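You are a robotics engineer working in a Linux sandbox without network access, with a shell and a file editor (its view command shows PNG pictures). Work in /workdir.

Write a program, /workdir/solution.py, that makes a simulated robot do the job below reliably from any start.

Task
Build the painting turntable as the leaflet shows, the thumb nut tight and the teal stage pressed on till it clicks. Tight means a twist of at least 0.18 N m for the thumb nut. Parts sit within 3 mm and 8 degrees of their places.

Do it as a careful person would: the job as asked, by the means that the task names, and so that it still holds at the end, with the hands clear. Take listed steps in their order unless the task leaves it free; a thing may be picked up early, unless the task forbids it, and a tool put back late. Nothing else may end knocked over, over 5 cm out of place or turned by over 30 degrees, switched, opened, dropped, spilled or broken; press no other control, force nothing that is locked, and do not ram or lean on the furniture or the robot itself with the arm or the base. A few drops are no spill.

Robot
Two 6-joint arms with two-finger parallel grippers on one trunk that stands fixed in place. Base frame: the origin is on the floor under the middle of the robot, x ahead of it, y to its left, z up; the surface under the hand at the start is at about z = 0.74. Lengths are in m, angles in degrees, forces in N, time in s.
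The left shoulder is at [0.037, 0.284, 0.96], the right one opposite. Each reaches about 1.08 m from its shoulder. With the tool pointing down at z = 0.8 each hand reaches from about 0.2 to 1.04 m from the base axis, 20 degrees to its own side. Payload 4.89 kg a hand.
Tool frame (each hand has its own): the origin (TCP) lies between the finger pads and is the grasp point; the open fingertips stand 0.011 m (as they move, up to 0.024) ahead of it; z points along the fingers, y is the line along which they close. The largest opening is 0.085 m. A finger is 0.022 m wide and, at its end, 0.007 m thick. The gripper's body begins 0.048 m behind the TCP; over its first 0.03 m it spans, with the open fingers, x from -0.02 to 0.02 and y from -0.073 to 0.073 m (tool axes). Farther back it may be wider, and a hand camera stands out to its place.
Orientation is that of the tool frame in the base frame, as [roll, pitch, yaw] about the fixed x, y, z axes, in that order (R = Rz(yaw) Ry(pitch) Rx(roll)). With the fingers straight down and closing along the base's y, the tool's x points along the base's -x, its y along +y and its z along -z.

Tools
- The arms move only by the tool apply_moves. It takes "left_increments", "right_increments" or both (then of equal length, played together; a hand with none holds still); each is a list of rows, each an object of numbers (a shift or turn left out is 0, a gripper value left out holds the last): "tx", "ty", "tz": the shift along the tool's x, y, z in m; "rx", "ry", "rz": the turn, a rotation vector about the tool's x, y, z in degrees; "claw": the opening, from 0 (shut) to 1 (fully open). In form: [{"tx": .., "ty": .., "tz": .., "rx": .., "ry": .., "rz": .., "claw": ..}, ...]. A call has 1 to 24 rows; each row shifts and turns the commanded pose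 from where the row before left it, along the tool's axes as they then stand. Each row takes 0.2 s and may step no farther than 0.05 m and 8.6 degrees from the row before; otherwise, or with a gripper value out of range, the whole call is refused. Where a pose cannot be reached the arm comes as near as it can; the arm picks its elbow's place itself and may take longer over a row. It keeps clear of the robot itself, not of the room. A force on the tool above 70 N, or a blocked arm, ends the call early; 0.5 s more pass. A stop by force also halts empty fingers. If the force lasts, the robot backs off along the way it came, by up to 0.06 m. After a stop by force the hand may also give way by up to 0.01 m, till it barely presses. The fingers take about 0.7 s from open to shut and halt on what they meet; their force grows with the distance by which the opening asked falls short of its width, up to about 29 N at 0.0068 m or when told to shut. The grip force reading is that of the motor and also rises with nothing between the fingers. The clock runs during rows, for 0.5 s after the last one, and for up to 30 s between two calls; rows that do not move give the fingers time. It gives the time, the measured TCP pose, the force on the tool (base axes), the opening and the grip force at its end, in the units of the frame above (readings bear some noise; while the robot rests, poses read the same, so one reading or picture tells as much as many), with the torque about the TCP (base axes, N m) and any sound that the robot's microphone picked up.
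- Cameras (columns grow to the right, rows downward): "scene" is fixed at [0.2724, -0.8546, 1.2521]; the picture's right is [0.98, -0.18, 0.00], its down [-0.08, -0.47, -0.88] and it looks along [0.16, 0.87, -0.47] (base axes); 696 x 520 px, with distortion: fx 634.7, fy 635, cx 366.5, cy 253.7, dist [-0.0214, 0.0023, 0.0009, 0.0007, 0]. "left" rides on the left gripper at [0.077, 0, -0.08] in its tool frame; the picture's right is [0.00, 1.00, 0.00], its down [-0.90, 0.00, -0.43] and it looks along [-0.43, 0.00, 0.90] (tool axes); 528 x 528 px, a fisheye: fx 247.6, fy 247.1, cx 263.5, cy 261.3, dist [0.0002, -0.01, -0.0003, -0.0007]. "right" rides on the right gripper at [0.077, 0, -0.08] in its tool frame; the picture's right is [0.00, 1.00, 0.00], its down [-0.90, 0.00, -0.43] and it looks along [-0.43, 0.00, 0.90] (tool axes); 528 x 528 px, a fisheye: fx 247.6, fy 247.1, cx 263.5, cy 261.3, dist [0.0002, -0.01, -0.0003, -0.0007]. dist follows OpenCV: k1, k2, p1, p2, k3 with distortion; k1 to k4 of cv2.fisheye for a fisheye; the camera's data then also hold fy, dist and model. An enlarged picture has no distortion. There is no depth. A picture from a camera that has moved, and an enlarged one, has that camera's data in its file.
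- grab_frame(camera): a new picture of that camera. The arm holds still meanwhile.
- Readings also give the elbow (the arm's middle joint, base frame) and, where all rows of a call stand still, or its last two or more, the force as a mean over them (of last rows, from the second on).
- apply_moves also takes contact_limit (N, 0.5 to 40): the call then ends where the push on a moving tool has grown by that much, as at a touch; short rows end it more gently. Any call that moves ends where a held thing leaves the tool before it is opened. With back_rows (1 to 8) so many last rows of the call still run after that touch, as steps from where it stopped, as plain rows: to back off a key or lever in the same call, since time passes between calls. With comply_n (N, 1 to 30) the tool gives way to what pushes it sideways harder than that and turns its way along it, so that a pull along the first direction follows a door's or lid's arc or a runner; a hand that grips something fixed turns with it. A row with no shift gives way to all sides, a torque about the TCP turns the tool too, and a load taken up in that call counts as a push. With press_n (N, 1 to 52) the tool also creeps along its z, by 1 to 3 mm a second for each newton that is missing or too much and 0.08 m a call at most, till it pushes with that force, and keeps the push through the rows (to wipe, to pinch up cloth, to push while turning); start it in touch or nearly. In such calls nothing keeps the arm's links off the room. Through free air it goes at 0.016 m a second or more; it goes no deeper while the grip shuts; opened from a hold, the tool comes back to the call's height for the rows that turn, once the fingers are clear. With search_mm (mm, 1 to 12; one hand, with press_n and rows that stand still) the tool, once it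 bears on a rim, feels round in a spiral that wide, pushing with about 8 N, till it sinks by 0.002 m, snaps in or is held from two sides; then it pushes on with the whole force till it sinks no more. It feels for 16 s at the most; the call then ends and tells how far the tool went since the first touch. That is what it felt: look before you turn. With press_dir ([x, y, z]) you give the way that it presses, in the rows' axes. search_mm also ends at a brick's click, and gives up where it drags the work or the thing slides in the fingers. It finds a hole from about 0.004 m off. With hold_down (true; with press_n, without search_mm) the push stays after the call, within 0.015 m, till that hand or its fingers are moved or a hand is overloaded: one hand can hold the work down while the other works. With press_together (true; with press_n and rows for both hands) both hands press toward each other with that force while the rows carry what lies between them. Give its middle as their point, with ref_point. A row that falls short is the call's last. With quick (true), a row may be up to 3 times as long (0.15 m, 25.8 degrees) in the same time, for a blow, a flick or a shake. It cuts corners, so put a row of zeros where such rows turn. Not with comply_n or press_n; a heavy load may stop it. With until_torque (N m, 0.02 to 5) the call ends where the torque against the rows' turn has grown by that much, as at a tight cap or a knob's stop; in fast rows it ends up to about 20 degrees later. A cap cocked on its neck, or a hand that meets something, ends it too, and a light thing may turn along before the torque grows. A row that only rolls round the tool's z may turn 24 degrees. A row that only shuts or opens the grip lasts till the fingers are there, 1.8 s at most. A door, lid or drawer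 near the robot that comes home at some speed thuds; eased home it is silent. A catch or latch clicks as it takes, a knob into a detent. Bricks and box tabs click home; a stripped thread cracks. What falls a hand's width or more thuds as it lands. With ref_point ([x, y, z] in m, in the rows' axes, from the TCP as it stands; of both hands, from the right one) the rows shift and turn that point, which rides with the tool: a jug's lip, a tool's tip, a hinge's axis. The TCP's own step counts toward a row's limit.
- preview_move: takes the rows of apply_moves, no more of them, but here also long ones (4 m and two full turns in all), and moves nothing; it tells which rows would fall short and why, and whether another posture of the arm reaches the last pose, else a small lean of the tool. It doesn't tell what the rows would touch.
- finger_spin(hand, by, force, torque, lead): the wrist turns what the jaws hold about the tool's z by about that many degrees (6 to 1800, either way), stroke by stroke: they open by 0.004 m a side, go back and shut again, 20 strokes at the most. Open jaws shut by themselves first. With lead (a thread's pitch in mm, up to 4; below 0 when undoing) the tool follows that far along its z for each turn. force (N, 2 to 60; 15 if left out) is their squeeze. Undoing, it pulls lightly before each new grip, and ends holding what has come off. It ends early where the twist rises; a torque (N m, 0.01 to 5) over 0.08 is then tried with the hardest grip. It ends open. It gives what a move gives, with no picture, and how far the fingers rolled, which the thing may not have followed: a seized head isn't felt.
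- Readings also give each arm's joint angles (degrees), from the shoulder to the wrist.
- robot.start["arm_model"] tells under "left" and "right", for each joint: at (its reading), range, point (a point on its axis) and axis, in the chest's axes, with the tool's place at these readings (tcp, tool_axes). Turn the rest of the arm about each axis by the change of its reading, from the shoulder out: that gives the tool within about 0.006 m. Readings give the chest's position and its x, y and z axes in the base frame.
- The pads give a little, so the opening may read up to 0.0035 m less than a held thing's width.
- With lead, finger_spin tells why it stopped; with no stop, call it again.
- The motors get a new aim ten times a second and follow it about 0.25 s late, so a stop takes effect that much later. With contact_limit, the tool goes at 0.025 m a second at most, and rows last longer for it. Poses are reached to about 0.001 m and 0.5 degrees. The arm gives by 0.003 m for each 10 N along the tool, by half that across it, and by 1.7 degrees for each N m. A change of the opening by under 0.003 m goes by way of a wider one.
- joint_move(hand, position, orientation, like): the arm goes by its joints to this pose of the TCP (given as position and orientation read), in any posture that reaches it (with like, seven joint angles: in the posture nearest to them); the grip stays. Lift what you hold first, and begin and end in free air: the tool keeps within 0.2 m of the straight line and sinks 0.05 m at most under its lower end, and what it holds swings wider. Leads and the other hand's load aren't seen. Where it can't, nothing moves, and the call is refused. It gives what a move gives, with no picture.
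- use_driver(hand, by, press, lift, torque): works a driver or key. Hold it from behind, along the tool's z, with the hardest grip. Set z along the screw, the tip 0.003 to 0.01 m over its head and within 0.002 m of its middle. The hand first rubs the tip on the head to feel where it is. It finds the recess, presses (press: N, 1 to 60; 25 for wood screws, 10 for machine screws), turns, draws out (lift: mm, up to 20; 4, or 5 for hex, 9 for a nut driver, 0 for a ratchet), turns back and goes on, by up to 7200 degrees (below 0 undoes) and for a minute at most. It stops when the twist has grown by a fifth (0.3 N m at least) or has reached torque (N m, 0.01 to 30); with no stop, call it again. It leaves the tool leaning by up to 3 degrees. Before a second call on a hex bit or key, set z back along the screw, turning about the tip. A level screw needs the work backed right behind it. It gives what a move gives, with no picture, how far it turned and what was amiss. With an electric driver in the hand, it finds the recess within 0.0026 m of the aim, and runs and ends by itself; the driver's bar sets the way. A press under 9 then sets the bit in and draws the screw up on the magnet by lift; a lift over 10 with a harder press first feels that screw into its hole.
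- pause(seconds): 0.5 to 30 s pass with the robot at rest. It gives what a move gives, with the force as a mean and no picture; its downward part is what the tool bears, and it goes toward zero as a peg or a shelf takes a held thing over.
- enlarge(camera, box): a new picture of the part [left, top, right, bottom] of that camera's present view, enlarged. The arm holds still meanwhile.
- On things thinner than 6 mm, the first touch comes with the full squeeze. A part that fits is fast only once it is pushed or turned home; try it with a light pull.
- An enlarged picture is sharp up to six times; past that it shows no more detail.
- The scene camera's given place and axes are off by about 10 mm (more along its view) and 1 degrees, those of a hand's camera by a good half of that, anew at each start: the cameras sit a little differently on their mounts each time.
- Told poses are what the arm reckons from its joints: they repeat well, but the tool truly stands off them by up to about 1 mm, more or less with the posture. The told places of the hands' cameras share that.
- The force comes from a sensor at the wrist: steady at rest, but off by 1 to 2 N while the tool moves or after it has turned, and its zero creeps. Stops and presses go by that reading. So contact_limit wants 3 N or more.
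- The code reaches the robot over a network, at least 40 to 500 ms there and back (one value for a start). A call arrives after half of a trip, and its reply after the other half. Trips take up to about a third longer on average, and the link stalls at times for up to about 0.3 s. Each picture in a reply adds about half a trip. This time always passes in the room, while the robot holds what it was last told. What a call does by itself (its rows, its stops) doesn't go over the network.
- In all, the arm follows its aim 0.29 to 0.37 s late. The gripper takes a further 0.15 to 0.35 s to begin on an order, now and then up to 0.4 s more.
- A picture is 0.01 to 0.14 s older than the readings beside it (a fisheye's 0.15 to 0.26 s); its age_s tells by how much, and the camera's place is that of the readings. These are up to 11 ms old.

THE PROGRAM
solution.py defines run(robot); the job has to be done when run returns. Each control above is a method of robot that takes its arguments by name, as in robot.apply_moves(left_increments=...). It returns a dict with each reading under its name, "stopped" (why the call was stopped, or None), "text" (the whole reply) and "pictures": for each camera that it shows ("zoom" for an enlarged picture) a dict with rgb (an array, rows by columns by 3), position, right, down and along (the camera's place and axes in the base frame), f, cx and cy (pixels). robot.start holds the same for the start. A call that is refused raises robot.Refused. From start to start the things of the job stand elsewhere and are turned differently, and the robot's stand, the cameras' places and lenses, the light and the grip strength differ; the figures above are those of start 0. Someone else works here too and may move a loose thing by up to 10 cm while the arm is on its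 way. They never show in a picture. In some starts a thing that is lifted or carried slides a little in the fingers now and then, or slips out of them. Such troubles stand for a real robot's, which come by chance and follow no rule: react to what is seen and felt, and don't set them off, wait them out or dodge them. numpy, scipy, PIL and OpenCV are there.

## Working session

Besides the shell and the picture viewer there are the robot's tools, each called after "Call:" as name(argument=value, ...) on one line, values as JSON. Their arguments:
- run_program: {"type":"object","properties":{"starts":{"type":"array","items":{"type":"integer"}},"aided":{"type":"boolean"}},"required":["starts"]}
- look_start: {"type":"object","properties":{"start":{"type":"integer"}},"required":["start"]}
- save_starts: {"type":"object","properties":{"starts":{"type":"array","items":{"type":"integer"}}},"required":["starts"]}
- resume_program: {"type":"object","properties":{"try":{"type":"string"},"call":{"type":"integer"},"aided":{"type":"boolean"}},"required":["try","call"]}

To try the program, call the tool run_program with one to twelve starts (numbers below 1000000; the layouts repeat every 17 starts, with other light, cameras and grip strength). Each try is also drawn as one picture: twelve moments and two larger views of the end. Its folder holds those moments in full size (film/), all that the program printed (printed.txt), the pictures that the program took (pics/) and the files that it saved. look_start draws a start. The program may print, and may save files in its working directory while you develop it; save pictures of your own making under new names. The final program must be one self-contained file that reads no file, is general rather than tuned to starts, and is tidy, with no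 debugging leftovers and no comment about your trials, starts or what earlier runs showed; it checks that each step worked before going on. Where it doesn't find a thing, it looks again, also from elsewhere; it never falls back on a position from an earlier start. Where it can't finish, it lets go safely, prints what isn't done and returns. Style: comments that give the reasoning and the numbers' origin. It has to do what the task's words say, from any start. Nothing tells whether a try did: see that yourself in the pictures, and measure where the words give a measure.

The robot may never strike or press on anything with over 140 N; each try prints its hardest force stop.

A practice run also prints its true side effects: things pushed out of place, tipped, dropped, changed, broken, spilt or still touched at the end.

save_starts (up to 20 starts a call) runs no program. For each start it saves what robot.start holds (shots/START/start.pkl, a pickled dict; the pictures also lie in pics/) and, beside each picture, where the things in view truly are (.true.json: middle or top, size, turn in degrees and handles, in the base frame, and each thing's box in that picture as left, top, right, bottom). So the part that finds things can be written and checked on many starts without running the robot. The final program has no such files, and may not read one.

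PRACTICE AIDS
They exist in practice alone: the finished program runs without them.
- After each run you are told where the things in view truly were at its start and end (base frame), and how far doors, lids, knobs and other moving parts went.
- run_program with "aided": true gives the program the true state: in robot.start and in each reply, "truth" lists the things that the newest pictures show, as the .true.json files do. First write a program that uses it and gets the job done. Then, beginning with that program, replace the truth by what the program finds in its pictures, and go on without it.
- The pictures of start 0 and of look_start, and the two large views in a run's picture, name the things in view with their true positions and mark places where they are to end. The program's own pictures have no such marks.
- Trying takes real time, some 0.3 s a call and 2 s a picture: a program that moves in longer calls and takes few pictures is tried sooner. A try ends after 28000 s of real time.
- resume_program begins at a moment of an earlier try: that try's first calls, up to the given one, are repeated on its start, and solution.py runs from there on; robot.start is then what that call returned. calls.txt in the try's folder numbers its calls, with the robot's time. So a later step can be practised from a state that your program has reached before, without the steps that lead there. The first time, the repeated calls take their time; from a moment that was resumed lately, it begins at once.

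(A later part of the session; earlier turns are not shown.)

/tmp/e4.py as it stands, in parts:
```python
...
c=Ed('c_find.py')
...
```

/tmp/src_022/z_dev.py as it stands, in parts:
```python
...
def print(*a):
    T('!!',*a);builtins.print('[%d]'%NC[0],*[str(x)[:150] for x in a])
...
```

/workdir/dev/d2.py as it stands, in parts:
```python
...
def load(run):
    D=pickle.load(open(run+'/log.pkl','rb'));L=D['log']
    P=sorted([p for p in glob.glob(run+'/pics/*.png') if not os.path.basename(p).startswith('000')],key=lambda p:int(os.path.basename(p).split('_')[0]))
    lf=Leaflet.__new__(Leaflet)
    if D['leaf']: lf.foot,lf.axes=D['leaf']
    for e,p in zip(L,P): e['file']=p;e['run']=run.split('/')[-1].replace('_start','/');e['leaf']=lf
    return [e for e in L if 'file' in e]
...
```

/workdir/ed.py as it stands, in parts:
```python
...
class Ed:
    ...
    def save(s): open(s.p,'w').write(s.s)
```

View /tmp/cage.png

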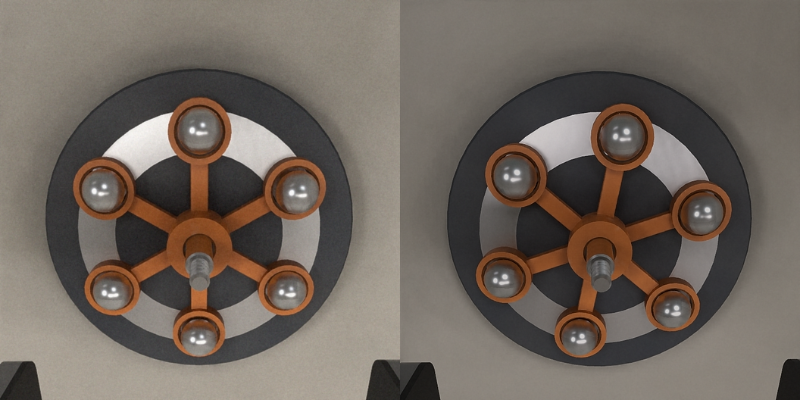

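View /workdir/runs/022_start1031/film.png

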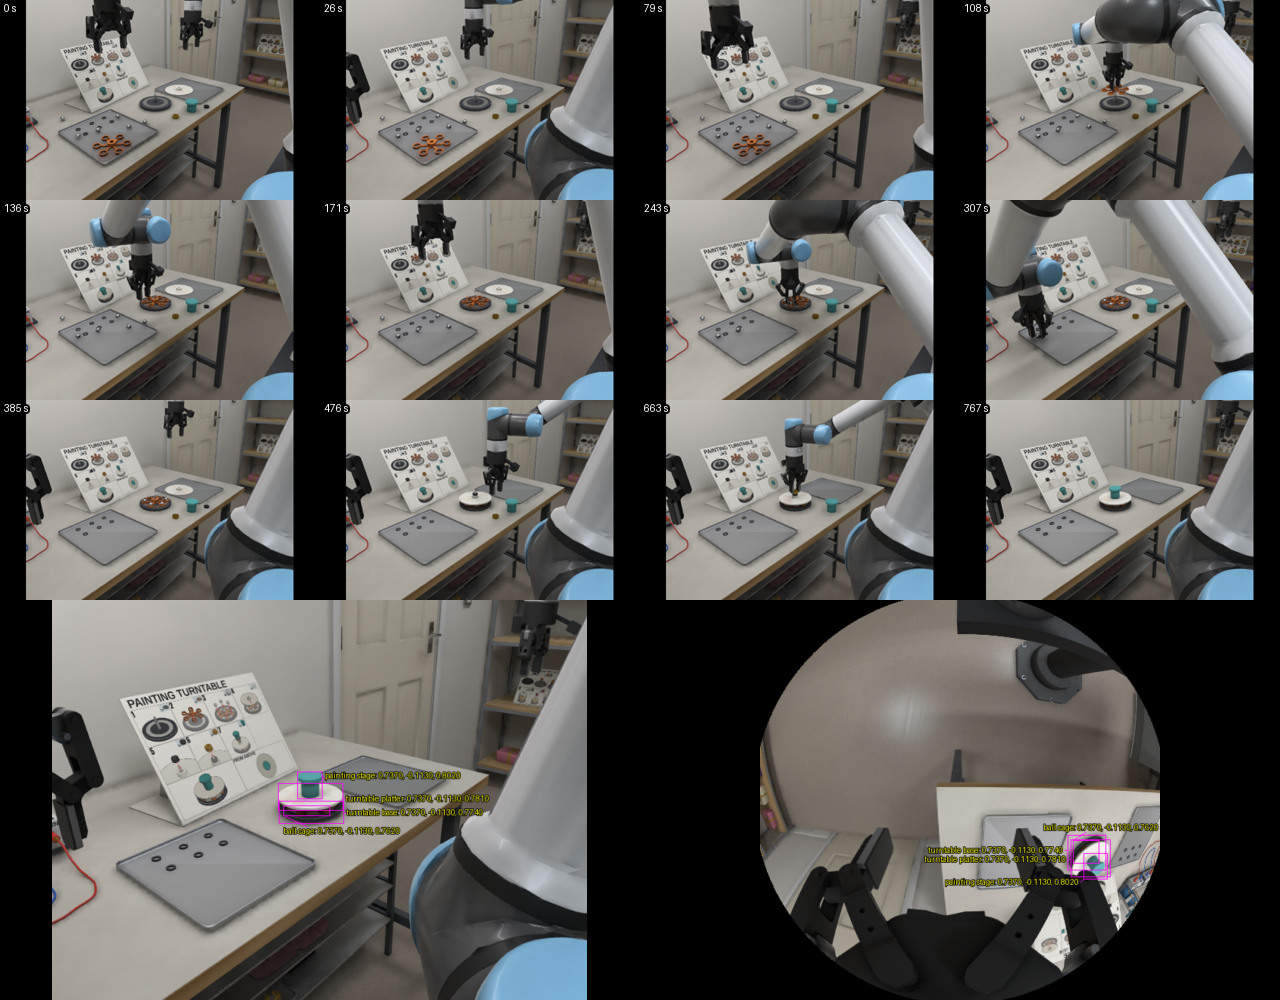

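Call:
run_program(starts=[1032,1033,1034,1035,1036,48211,305777,912346])

```text
start 1032: the program ran to its end; ended at 785 s after 490 calls; force stops 0; side effects: none; picture: runs/023_start1032/film.png
truly, at the start (base frame, m): turntable base middle [0.602, -0.086, 0.774], turned -84.0 degrees; ball cage middle [0.483, 0.189, 0.752], turned 26.0 degrees; steel ball middle [0.639, 0.151, 0.753], turned -113.0 degrees; steel ball middle [0.743, 0.198, 0.749], turned 91.0 degrees; steel ball middle [0.561, -0.207, 0.749], turned 12.0 degrees; steel ball middle [0.641, 0.085, 0.753], turned 47.0 degrees; steel ball middle [0.437, 0.102, 0.753], turned -121.0 degrees; steel ball middle [0.469, 0.013, 0.749], turned -119.0 degrees; turntable platter middle [0.629, -0.363, 0.752], turned -89.0 degrees; spindle collar middle [0.68, -0.204, 0.744], turned -163.0 degrees; thumb nut middle [0.394, -0.427, 0.746], turned 16.0 degrees; painting stage middle [0.506, -0.322, 0.768], turned 2.0 degrees; bearing pan middle [0.554, 0.185, 0.745], turned -90.0 degrees; platter pan middle [0.574, -0.374, 0.745], turned -89.0 degrees; red air hose middle [0.691, 0.45, 0.751]; red hose plug middle [0.822, 0.36, 0.785], turned -90.0 degrees
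truly, at the end (base frame, m): turntable base middle [0.602, -0.086, 0.774], turned -84.0 degrees; ball cage middle [0.602, -0.086, 0.762], turned 26.0 degrees; steel ball middle [0.557, -0.107, 0.763], turned -33.0 degrees; steel ball middle [0.599, -0.136, 0.763], turned 146.0 degrees; steel ball middle [0.643, -0.114, 0.763], turned 9.0 degrees; steel ball middle [0.561, -0.057, 0.763], turned 123.0 degrees; steel ball middle [0.647, -0.065, 0.763], turned -131.0 degrees; steel ball middle [0.606, -0.035, 0.763], turned -73.0 degrees; turntable platter middle [0.602, -0.086, 0.781], turned -179.0 degrees; spindle collar middle [0.601, -0.086, 0.795], turned -105.0 degrees; thumb nut middle [0.602, -0.086, 0.806], turned -107.0 degrees; painting stage middle [0.602, -0.086, 0.802], turned 2.0 degrees; platter pan middle [0.574, -0.374, 0.745], turned -89.0 degrees; red air hose middle [0.691, 0.45, 0.751]; yellow air hose middle [0.714, 0.625, 0.754]; blue air hose middle [0.726, 0.455, 0.755]
thumb nut: it is no longer where it was seen
thumb nut: tightened to 0.28 N m
The stage has clicked on; the turntable is built.

start 1033: the program ran to its end; ended at 788 s after 464 calls; force stops 0; side effects: none; picture: runs/023_start1033/film.png
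truly, at the start (base frame, m): turntable base middle [0.437, -0.209, 0.774], turned -87.0 degrees; ball cage middle [0.325, 0.051, 0.752], turned -82.0 degrees; steel ball middle [0.469, 0.004, 0.753], turned -138.0 degrees; steel ball middle [0.429, 0.051, 0.753], turned 45.0 degrees; steel ball middle [0.242, -0.14, 0.749], turned -136.0 degrees; steel ball middle [0.473, -0.07, 0.749], turned 129.0 degrees; steel ball middle [0.422, 0.194, 0.753], turned 13.0 degrees; steel ball middle [0.502, 0.185, 0.753], turned -67.0 degrees; turntable platter middle [0.472, -0.493, 0.752], turned 76.0 degrees; spindle collar middle [0.306, -0.112, 0.744], turned 0.0 degrees; thumb nut middle [0.432, -0.367, 0.75], turned -120.0 degrees; painting stage middle [0.291, -0.527, 0.768], turned 25.0 degrees; red hose plug middle [0.671, 0.26, 0.785], turned -90.0 degrees; turntable leaflet middle [0.726, -0.22, 0.873], turned -100.0 degrees; blue hose plug middle [0.671, 0.315, 0.785], turned -90.0 degrees; blue air hose middle [0.576, 0.355, 0.755]
truly, at the end (base frame, m): turntable base middle [0.437, -0.21, 0.774], turned -87.0 degrees; ball cage middle [0.437, -0.21, 0.762], turned -83.0 degrees; steel ball middle [0.43, -0.159, 0.763], turned -110.0 degrees; steel ball middle [0.476, -0.18, 0.763], turned 52.0 degrees; steel ball middle [0.483, -0.229, 0.763], turned -136.0 degrees; steel ball middle [0.391, -0.191, 0.763], turned 129.0 degrees; steel ball middle [0.444, -0.259, 0.763], turned 20.0 degrees; steel ball middle [0.397, -0.24, 0.763], turned 10.0 degrees; turntable platter middle [0.437, -0.21, 0.781], turned -14.0 degrees; spindle collar middle [0.436, -0.21, 0.795], turned -1.0 degrees; thumb nut middle [0.437, -0.21, 0.806], turned 179.0 degrees; painting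 stage middle [0.437, -0.21, 0.802], turned 35.0 degrees; platter pan middle [0.41, -0.464, 0.745], turned -94.0 degrees; yellow air hose middle [0.563, 0.525, 0.754]; yellow hose plug middle [0.671, 0.565, 0.785], turned -90.0 degrees; yellow hose plug middle [0.671, 0.485, 0.785], turned -90.0 degrees
thumb nut: tightened to 0.29 N m
The stage has clicked on; the turntable is built.

start 1034: the program ran to its end; ended at 720 s after 428 calls; force stops 0; side effects: none; picture: runs/023_start1034/film.png
truly, at the start (base frame, m): turntable base middle [0.571, -0.062, 0.774], turned -4.0 degrees; ball cage middle [0.444, 0.225, 0.752], turned -78.0 degrees; steel ball middle [0.637, 0.05, 0.749], turned -82.0 degrees; steel ball middle [0.661, 0.207, 0.749], turned 16.0 degrees; steel ball middle [0.413, 0.065, 0.749], turned 164.0 degrees; steel ball middle [0.353, 0.005, 0.749], turned -12.0 degrees; steel ball middle [0.484, 0.333, 0.753], turned -147.0 degrees; steel ball middle [0.402, -0.077, 0.749], turned 120.0 degrees; turntable platter middle [0.574, -0.305, 0.752], turned -90.0 degrees; spindle collar middle [0.395, -0.508, 0.744], turned 174.0 degrees; thumb nut middle [0.418, -0.274, 0.75], turned -147.0 degrees; painting stage middle [0.339, -0.366, 0.764], turned 162.0 degrees; bearing pan middle [0.504, 0.235, 0.745], turned -90.0 degrees; red hose plug middle [0.771, 0.41, 0.785], turned -90.0 degrees; platter pan middle [0.519, -0.315, 0.745], turned -90.0 degrees; blue hose plug middle [0.771, 0.465, 0.785], turned -90.0 degrees
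truly, at the end (base frame, m): turntable base middle [0.57, -0.061, 0.774], turned -4.0 degrees; ball cage middle [0.57, -0.062, 0.762], turned -78.0 degrees; steel ball middle [0.532, -0.096, 0.763], turned -70.0 degrees; steel ball middle [0.523, -0.047, 0.763], turned 16.0 degrees; steel ball middle [0.617, -0.077, 0.763], turned 164.0 degrees; steel ball middle [0.607, -0.029, 0.763], turned -3.0 degrees; steel ball middle [0.581, -0.11, 0.763], turned -118.0 degrees; steel ball middle [0.56, -0.013, 0.763], turned 62.0 degrees; turntable platter middle [0.571, -0.061, 0.781], turned -180.0 degrees; spindle collar middle [0.57, -0.061, 0.795], turned 114.0 degrees; thumb nut middle [0.57, -0.061, 0.806], turned 84.0 degrees; painting stage middle [0.571, -0.061, 0.803], turned 157.0 degrees; red air hose middle [0.641, 0.5, 0.751]; blue air hose middle [0.675, 0.505, 0.755]; platter pan middle [0.519, -0.315, 0.745], turned -90.0 degrees; yellow air hose middle [0.663, 0.675, 0.754]
thumb nut: tightened to 0.29 N m
The stage has clicked on; the turntable is built.

start 1035: the program ran to its end; ended at 775 s after 450 calls; force stops 0; side effects: none; picture: runs/023_start1035/film.png
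truly, at the start (base frame, m): turntable base middle [0.396, 0.032, 0.774], turned 47.0 degrees; ball cage middle [0.315, 0.35, 0.752], turned -72.0 degrees; steel ball middle [0.554, 0.138, 0.749], turned 123.0 degrees; steel ball middle [0.424, 0.242, 0.753], turned -98.0 degrees; steel ball middle [0.536, -0.006, 0.749], turned -107.0 degrees; steel ball middle [0.461, 0.204, 0.753], turned -103.0 degrees; steel ball middle [0.425, 0.367, 0.753], turned -126.0 degrees; steel ball middle [0.261, 0.134, 0.749], turned 127.0 degrees; turntable platter middle [0.477, -0.288, 0.752], turned -17.0 degrees; spindle collar middle [0.403, -0.424, 0.744], turned 5.0 degrees; thumb nut middle [0.258, -0.082, 0.746], turned -97.0 degrees; painting stage middle [0.303, -0.253, 0.768], turned -33.0 degrees; red hose plug middle [0.672, 0.46, 0.785], turned -90.0 degrees; blue hose plug middle [0.672, 0.515, 0.785], turned -90.0 degrees; turntable leaflet middle [0.718, -0.072, 0.873], turned -82.0 degrees; blue hose plug middle [0.672, 0.595, 0.785], turned -90.0 degrees
truly, at the end (base frame, m): turntable base middle [0.462, 0.09, 0.774], turned 46.0 degrees; ball cage middle [0.463, 0.09, 0.762], turned -72.0 degrees; steel ball middle [0.429, 0.053, 0.763], turned 141.0 degrees; steel ball middle [0.448, 0.137, 0.763], turned -162.0 degrees; steel ball middle [0.478, 0.042, 0.763], turned -150.0 degrees; steel ball middle [0.497, 0.126, 0.763], turned 4.0 degrees; steel ball middle [0.414, 0.1, 0.763], turned -145.0 degrees; steel ball middle [0.512, 0.079, 0.763], turned 128.0 degrees; turntable platter middle [0.462, 0.089, 0.781], turned -107.0 degrees; spindle collar middle [0.461, 0.09, 0.795], turned -69.0 degrees; thumb nut middle [0.462, 0.09, 0.806], turned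 127.0 degrees; painting stage middle [0.462, 0.089, 0.802], turned -33.0 degrees; red air hose middle [0.541, 0.55, 0.751]; blue air hose middle [0.576, 0.555, 0.755]; blue hose plug middle [0.672, 0.515, 0.785], turned -90.0 degrees; blue hose plug middle [0.672, 0.595, 0.785], turned -90.0 degrees
thumb nut: tightened to 0.30 N m
The stage has clicked on; the turntable is built.

start 1036: the program ran to its end; ended at 900 s after 454 calls; force stops 0; side effects: none; picture: runs/023_start1036/film.png
truly, at the start (base frame, m): turntable base middle [0.333, -0.034, 0.774], turned -40.0 degrees; ball cage middle [0.326, 0.197, 0.752], turned 8.0 degrees; steel ball middle [0.632, 0.185, 0.749], turned 64.0 degrees; steel ball middle [0.556, -0.133, 0.749], turned 83.0 degrees; steel ball middle [0.563, 0.183, 0.749], turned 174.0 degrees; steel ball middle [0.47, 0.39, 0.749], turned -58.0 degrees; steel ball middle [0.484, 0.165, 0.753], turned 110.0 degrees; steel ball middle [0.346, 0.346, 0.753], turned 101.0 degrees; turntable platter middle [0.474, -0.305, 0.752], turned -90.0 degrees; spindle collar middle [0.26, -0.29, 0.744], turned 46.0 degrees; thumb nut middle [0.43, -0.41, 0.75], turned -87.0 degrees; painting stage middle [0.377, -0.494, 0.764], turned -8.0 degrees; red hose plug middle [0.671, 0.41, 0.785], turned -90.0 degrees; blue hose plug middle [0.671, 0.465, 0.785], turned -90.0 degrees; turntable leaflet middle [0.703, -0.083, 0.873], turned -93.0 degrees; platter pan middle [0.419, -0.315, 0.745], turned -90.0 degrees
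truly, at the end (base frame, m): turntable base middle [0.333, -0.035, 0.774], turned -40.0 degrees; ball cage middle [0.333, -0.034, 0.762], turned 8.0 degrees; steel ball middle [0.302, 0.005, 0.763], turned 53.0 degrees; steel ball middle [0.314, -0.081, 0.763], turned 122.0 degrees; steel ball middle [0.351, 0.013, 0.763], turned -146.0 degrees; steel ball middle [0.364, -0.074, 0.763], turned -19.0 degrees; steel ball middle [0.382, -0.027, 0.763], turned 100.0 degrees; steel ball middle [0.283, -0.041, 0.763], turned -169.0 degrees; turntable platter middle [0.334, -0.034, 0.781], turned -179.0 degrees; spindle collar middle [0.333, -0.034, 0.795], turned 45.0 degrees; thumb nut middle [0.333, -0.035, 0.806], turned 88.0 degrees; painting stage middle [0.333, -0.035, 0.803], turned -8.0 degrees; red air hose middle [0.541, 0.5, 0.751]; blue air hose middle [0.575, 0.505, 0.755]; yellow air hose middle [0.563, 0.675, 0.754]; blue hose plug middle [0.671, 0.545, 0.785], turned -90.0 degrees
thumb nut: tightened to 0.32 N m
The stage has clicked on; the turntable is built.

start 48211: the program ran to its end; ended at 900 s after 451 calls; force stops 0; side effects: none; picture: runs/023_start48211/film.png
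truly, at the start (base frame, m): turntable base middle [0.333, -0.034, 0.774], turned -40.0 degrees; ball cage middle [0.326, 0.197, 0.752], turned 8.0 degrees; steel ball middle [0.632, 0.185, 0.749], turned 64.0 degrees; steel ball middle [0.556, -0.133, 0.749], turned 83.0 degrees; steel ball middle [0.563, 0.183, 0.749], turned 174.0 degrees; steel ball middle [0.47, 0.39, 0.749], turned -58.0 degrees; steel ball middle [0.484, 0.165, 0.753], turned 110.0 degrees; steel ball middle [0.346, 0.346, 0.753], turned 101.0 degrees; turntable platter middle [0.474, -0.305, 0.752], turned -90.0 degrees; spindle collar middle [0.26, -0.29, 0.744], turned 46.0 degrees; thumb nut middle [0.43, -0.41, 0.75], turned -87.0 degrees; painting stage middle [0.377, -0.494, 0.764], turned -8.0 degrees; platter pan middle [0.419, -0.315, 0.745], turned -90.0 degrees; turntable leaflet middle [0.703, -0.083, 0.873], turned -93.0 degrees; bearing pan middle [0.404, 0.235, 0.745], turned -90.0 degrees; red hose plug middle [0.671, 0.41, 0.785], turned -90.0 degrees
truly, at the end (base frame, m): turntable base middle [0.333, -0.035, 0.774], turned -40.0 degrees; ball cage middle [0.332, -0.035, 0.762], turned 13.0 degrees; steel ball middle [0.284, -0.047, 0.763], turned 104.0 degrees; steel ball middle [0.382, -0.024, 0.763], turned 83.0 degrees; steel ball middle [0.298, 0.002, 0.763], turned 157.0 degrees; steel ball middle [0.366, -0.072, 0.763], turned -19.0 degrees; steel ball middle [0.348, 0.012, 0.763], turned 143.0 degrees; steel ball middle [0.317, -0.083, 0.763], turned -127.0 degrees; turntable platter middle [0.333, -0.035, 0.781], turned -180.0 degrees; spindle collar middle [0.333, -0.035, 0.795], turned 68.0 degrees; thumb nut middle [0.333, -0.035, 0.806], turned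 67.0 degrees; painting stage middle [0.333, -0.035, 0.802], turned -9.0 degrees; red air hose middle [0.541, 0.5, 0.751]; blue air hose middle [0.575, 0.505, 0.755]; yellow air hose middle [0.563, 0.675, 0.754]; blue hose plug middle [0.671, 0.545, 0.785], turned -90.0 degrees
thumb nut: tightened to 0.32 N m
The stage has clicked on; the turntable is built.

start 305777: the program ran to its end; ended at 875 s after 560 calls; force stops 0; side effects: none; picture: runs/023_start305777/film.png
truly, at the start (base frame, m): turntable base middle [0.396, 0.032, 0.774], turned 47.0 degrees; ball cage middle [0.315, 0.35, 0.752], turned -72.0 degrees; steel ball middle [0.554, 0.138, 0.749], turned 123.0 degrees; steel ball middle [0.424, 0.242, 0.753], turned -98.0 degrees; steel ball middle [0.536, -0.006, 0.749], turned -107.0 degrees; steel ball middle [0.461, 0.204, 0.753], turned -103.0 degrees; steel ball middle [0.425, 0.367, 0.753], turned -126.0 degrees; steel ball middle [0.261, 0.134, 0.749], turned 127.0 degrees; turntable platter middle [0.477, -0.288, 0.752], turned -17.0 degrees; spindle collar middle [0.403, -0.424, 0.744], turned 5.0 degrees; thumb nut middle [0.258, -0.082, 0.746], turned -97.0 degrees; painting stage middle [0.303, -0.253, 0.768], turned -33.0 degrees; turntable leaflet middle [0.718, -0.072, 0.873], turned -82.0 degrees; platter pan middle [0.419, -0.265, 0.745], turned -90.0 degrees; red hose plug middle [0.672, 0.46, 0.785], turned -90.0 degrees; blue hose plug middle [0.672, 0.515, 0.785], turned -90.0 degrees
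truly, at the end (base frame, m): turntable base middle [0.396, 0.031, 0.774], turned 46.0 degrees; ball cage middle [0.396, 0.032, 0.762], turned -73.0 degrees; steel ball middle [0.362, -0.005, 0.763], turned 141.0 degrees; steel ball middle [0.382, 0.079, 0.763], turned -166.0 degrees; steel ball middle [0.411, -0.016, 0.763], turned -149.0 degrees; steel ball middle [0.431, 0.069, 0.763], turned 5.0 degrees; steel ball middle [0.348, 0.042, 0.763], turned -135.0 degrees; steel ball middle [0.445, 0.021, 0.763], turned 127.0 degrees; turntable platter middle [0.396, 0.031, 0.781], turned -107.0 degrees; spindle collar middle [0.396, 0.031, 0.795], turned -69.0 degrees; thumb nut middle [0.396, 0.031, 0.806], turned 145.0 degrees; painting stage middle [0.396, 0.031, 0.802], turned -33.0 degrees; red air hose middle [0.541, 0.55, 0.751]; blue air hose middle [0.576, 0.555, 0.755]; blue hose plug middle [0.672, 0.515, 0.785], turned -90.0 degrees; blue hose plug middle [0.672, 0.595, 0.785], turned -90.0 degrees
thumb nut: tightened to 0.25 N m
The stage has clicked on; the turntable is built.

start 912346: the program ran to its end; ended at 813 s after 494 calls; force stops 0; side effects: none; picture: runs/023_start912346/film.png
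truly, at the start (base frame, m): turntable base middle [0.486, -0.05, 0.774], turned 4.0 degrees; ball cage middle [0.394, 0.225, 0.752], turned -78.0 degrees; steel ball middle [0.553, 0.314, 0.753], turned 122.0 degrees; steel ball middle [0.336, 0.056, 0.749], turned -93.0 degrees; steel ball middle [0.562, 0.096, 0.749], turned -77.0 degrees; steel ball middle [0.528, 0.393, 0.749], turned -9.0 degrees; steel ball middle [0.474, 0.123, 0.753], turned -129.0 degrees; steel ball middle [0.61, 0.059, 0.749], turned -26.0 degrees; turntable platter middle [0.524, -0.305, 0.752], turned -90.0 degrees; spindle collar middle [0.297, -0.11, 0.744], turned -121.0 degrees; thumb nut middle [0.289, -0.188, 0.746], turned 80.0 degrees; painting stage middle [0.348, -0.302, 0.768], turned 15.0 degrees; turntable leaflet middle [0.742, 0.009, 0.873], turned -89.0 degrees; platter pan middle [0.469, -0.315, 0.745], turned -90.0 degrees; red hose plug middle [0.722, 0.41, 0.785], turned -90.0 degrees; blue hose plug middle [0.722, 0.465, 0.785], turned -90.0 degrees
truly, at the end (base frame, m): turntable base middle [0.485, -0.05, 0.774], turned 4.0 degrees; ball cage middle [0.486, -0.049, 0.762], turned -76.0 degrees; steel ball middle [0.451, -0.084, 0.763], turned -154.0 degrees; steel ball middle [0.437, -0.036, 0.763], turned -94.0 degrees; steel ball middle [0.534, -0.063, 0.763], turned 13.0 degrees; steel ball middle [0.499, -0.098, 0.763], turned -114.0 degrees; steel ball middle [0.473, -0.001, 0.763], turned -85.0 degrees; steel ball middle [0.522, -0.015, 0.763], turned 29.0 degrees; turntable platter middle [0.486, -0.05, 0.781], turned -178.0 degrees; spindle collar middle [0.485, -0.05, 0.795], turned -122.0 degrees; thumb nut middle [0.485, -0.05, 0.806],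 turned -47.0 degrees; painting stage middle [0.486, -0.05, 0.802], turned 15.0 degrees; red air hose middle [0.591, 0.5, 0.751]; blue air hose middle [0.626, 0.505, 0.755]; yellow air hose middle [0.614, 0.675, 0.754]; platter pan middle [0.469, -0.315, 0.745], turned -90.0 degrees
thumb nut: tightened to 0.26 N m
The stage has clicked on; the turntable is built.
```

```bash
cd /workdir && cat > /tmp/chk.py <<'E'
import glob,os,json,numpy as np,cv2
from PIL import Image
def pics(r): return sorted(glob.glob(f'/workdir/runs/{r}/pics/*zoom*.png'),key=lambda p:int(os.path.basename(p).split('_')[0]))
def where(p,mask,z,lo):
    j=json.load(open(p[:-4]+'.json'));n,l,s,c=cv2.connectedComponentsWithStats(mask.astype(np.uint8))
    if n<2: return None
    k=1+s[1:,-1].argmax();d=np.array(j['along'])+np.array(j['right'])*(c[k][0]-j['cx'])/j['f']+np.array(j['down'])*(c[k][1]-j['cy'])/j['f']
    t=(z-j['position'][2])/d[2]
    return (np.round(np.array(j['position'])+d*t,2)[:2].tolist(),round(j['position'][2],2)) if s[k,-1]*(t/j['f'])**2>lo else None
for r in ('022_start1030','022_start1031','023_start1032'):
    o=[]
    for p in pics(r):
        n=int(os.path.basename(p).split('_')[0])
        if n<255: continue
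        h=cv2.cvtColor(np.array(Image.open(p).convert('RGB')),cv2.COLOR_RGB2HSV)
        w=where(p,(abs(h[...,0].astype(int)-24)<7)&(h[...,1]>100)&(h[...,2]>70),.752,3e-4)
        if w and (not o or np.hypot(*np.subtract(w[0],o[-1][1]))>.025): o.append((n,w[0]))
    print(r,o[:6])
P=pics('023_start1035')[:24]
ims=[]
for p in P:
    a=cv2.resize(np.array(Image.open(p).convert('RGB')),(150,150));cv2.putText(a,os.path.basename(p)[:3],(2,14),0,.5,(255,255,0),1);ims.append(a)
Image.fromarray(np.vstack([np.hstack(ims[i:i+8]) for i in range(0,24,8)])).save('/tmp/b.png')
E
python3 /tmp/chk.py; cat /tmp/src_022/[a-y]_*.py | cmp - solution.py && echo "solution.py is the tested final file"
```

```text
022_start1030 [(294, [0.48, -0.37]), (309, [0.52, -0.35]), (323, [0.41, 0.0]), (339, [0.51, 0.0]), (348, [0.45, 0.01]), (456, [0.51, 0.0])]
022_start1031 [(260, [0.59, -0.08]), (316, [0.63, -0.02]), (332, [0.68, -0.09]), (348, [0.76, -0.12]), (356, [0.71, -0.1]), (452, [0.76, -0.12])]
023_start1032 [(261, [0.4, -0.42]), (336, [0.38, -0.37]), (351, [0.52, -0.08]), (366, [0.63, -0.08]), (374, [0.57, -0.09]), (469, [0.57, -0.06])]
solution.py is the tested final file
```

View /tmp/b.png

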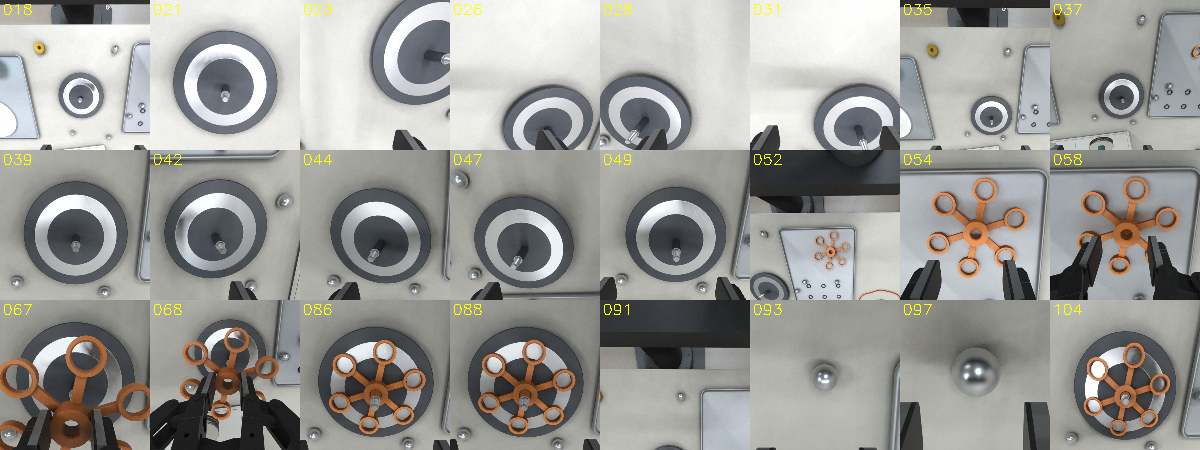

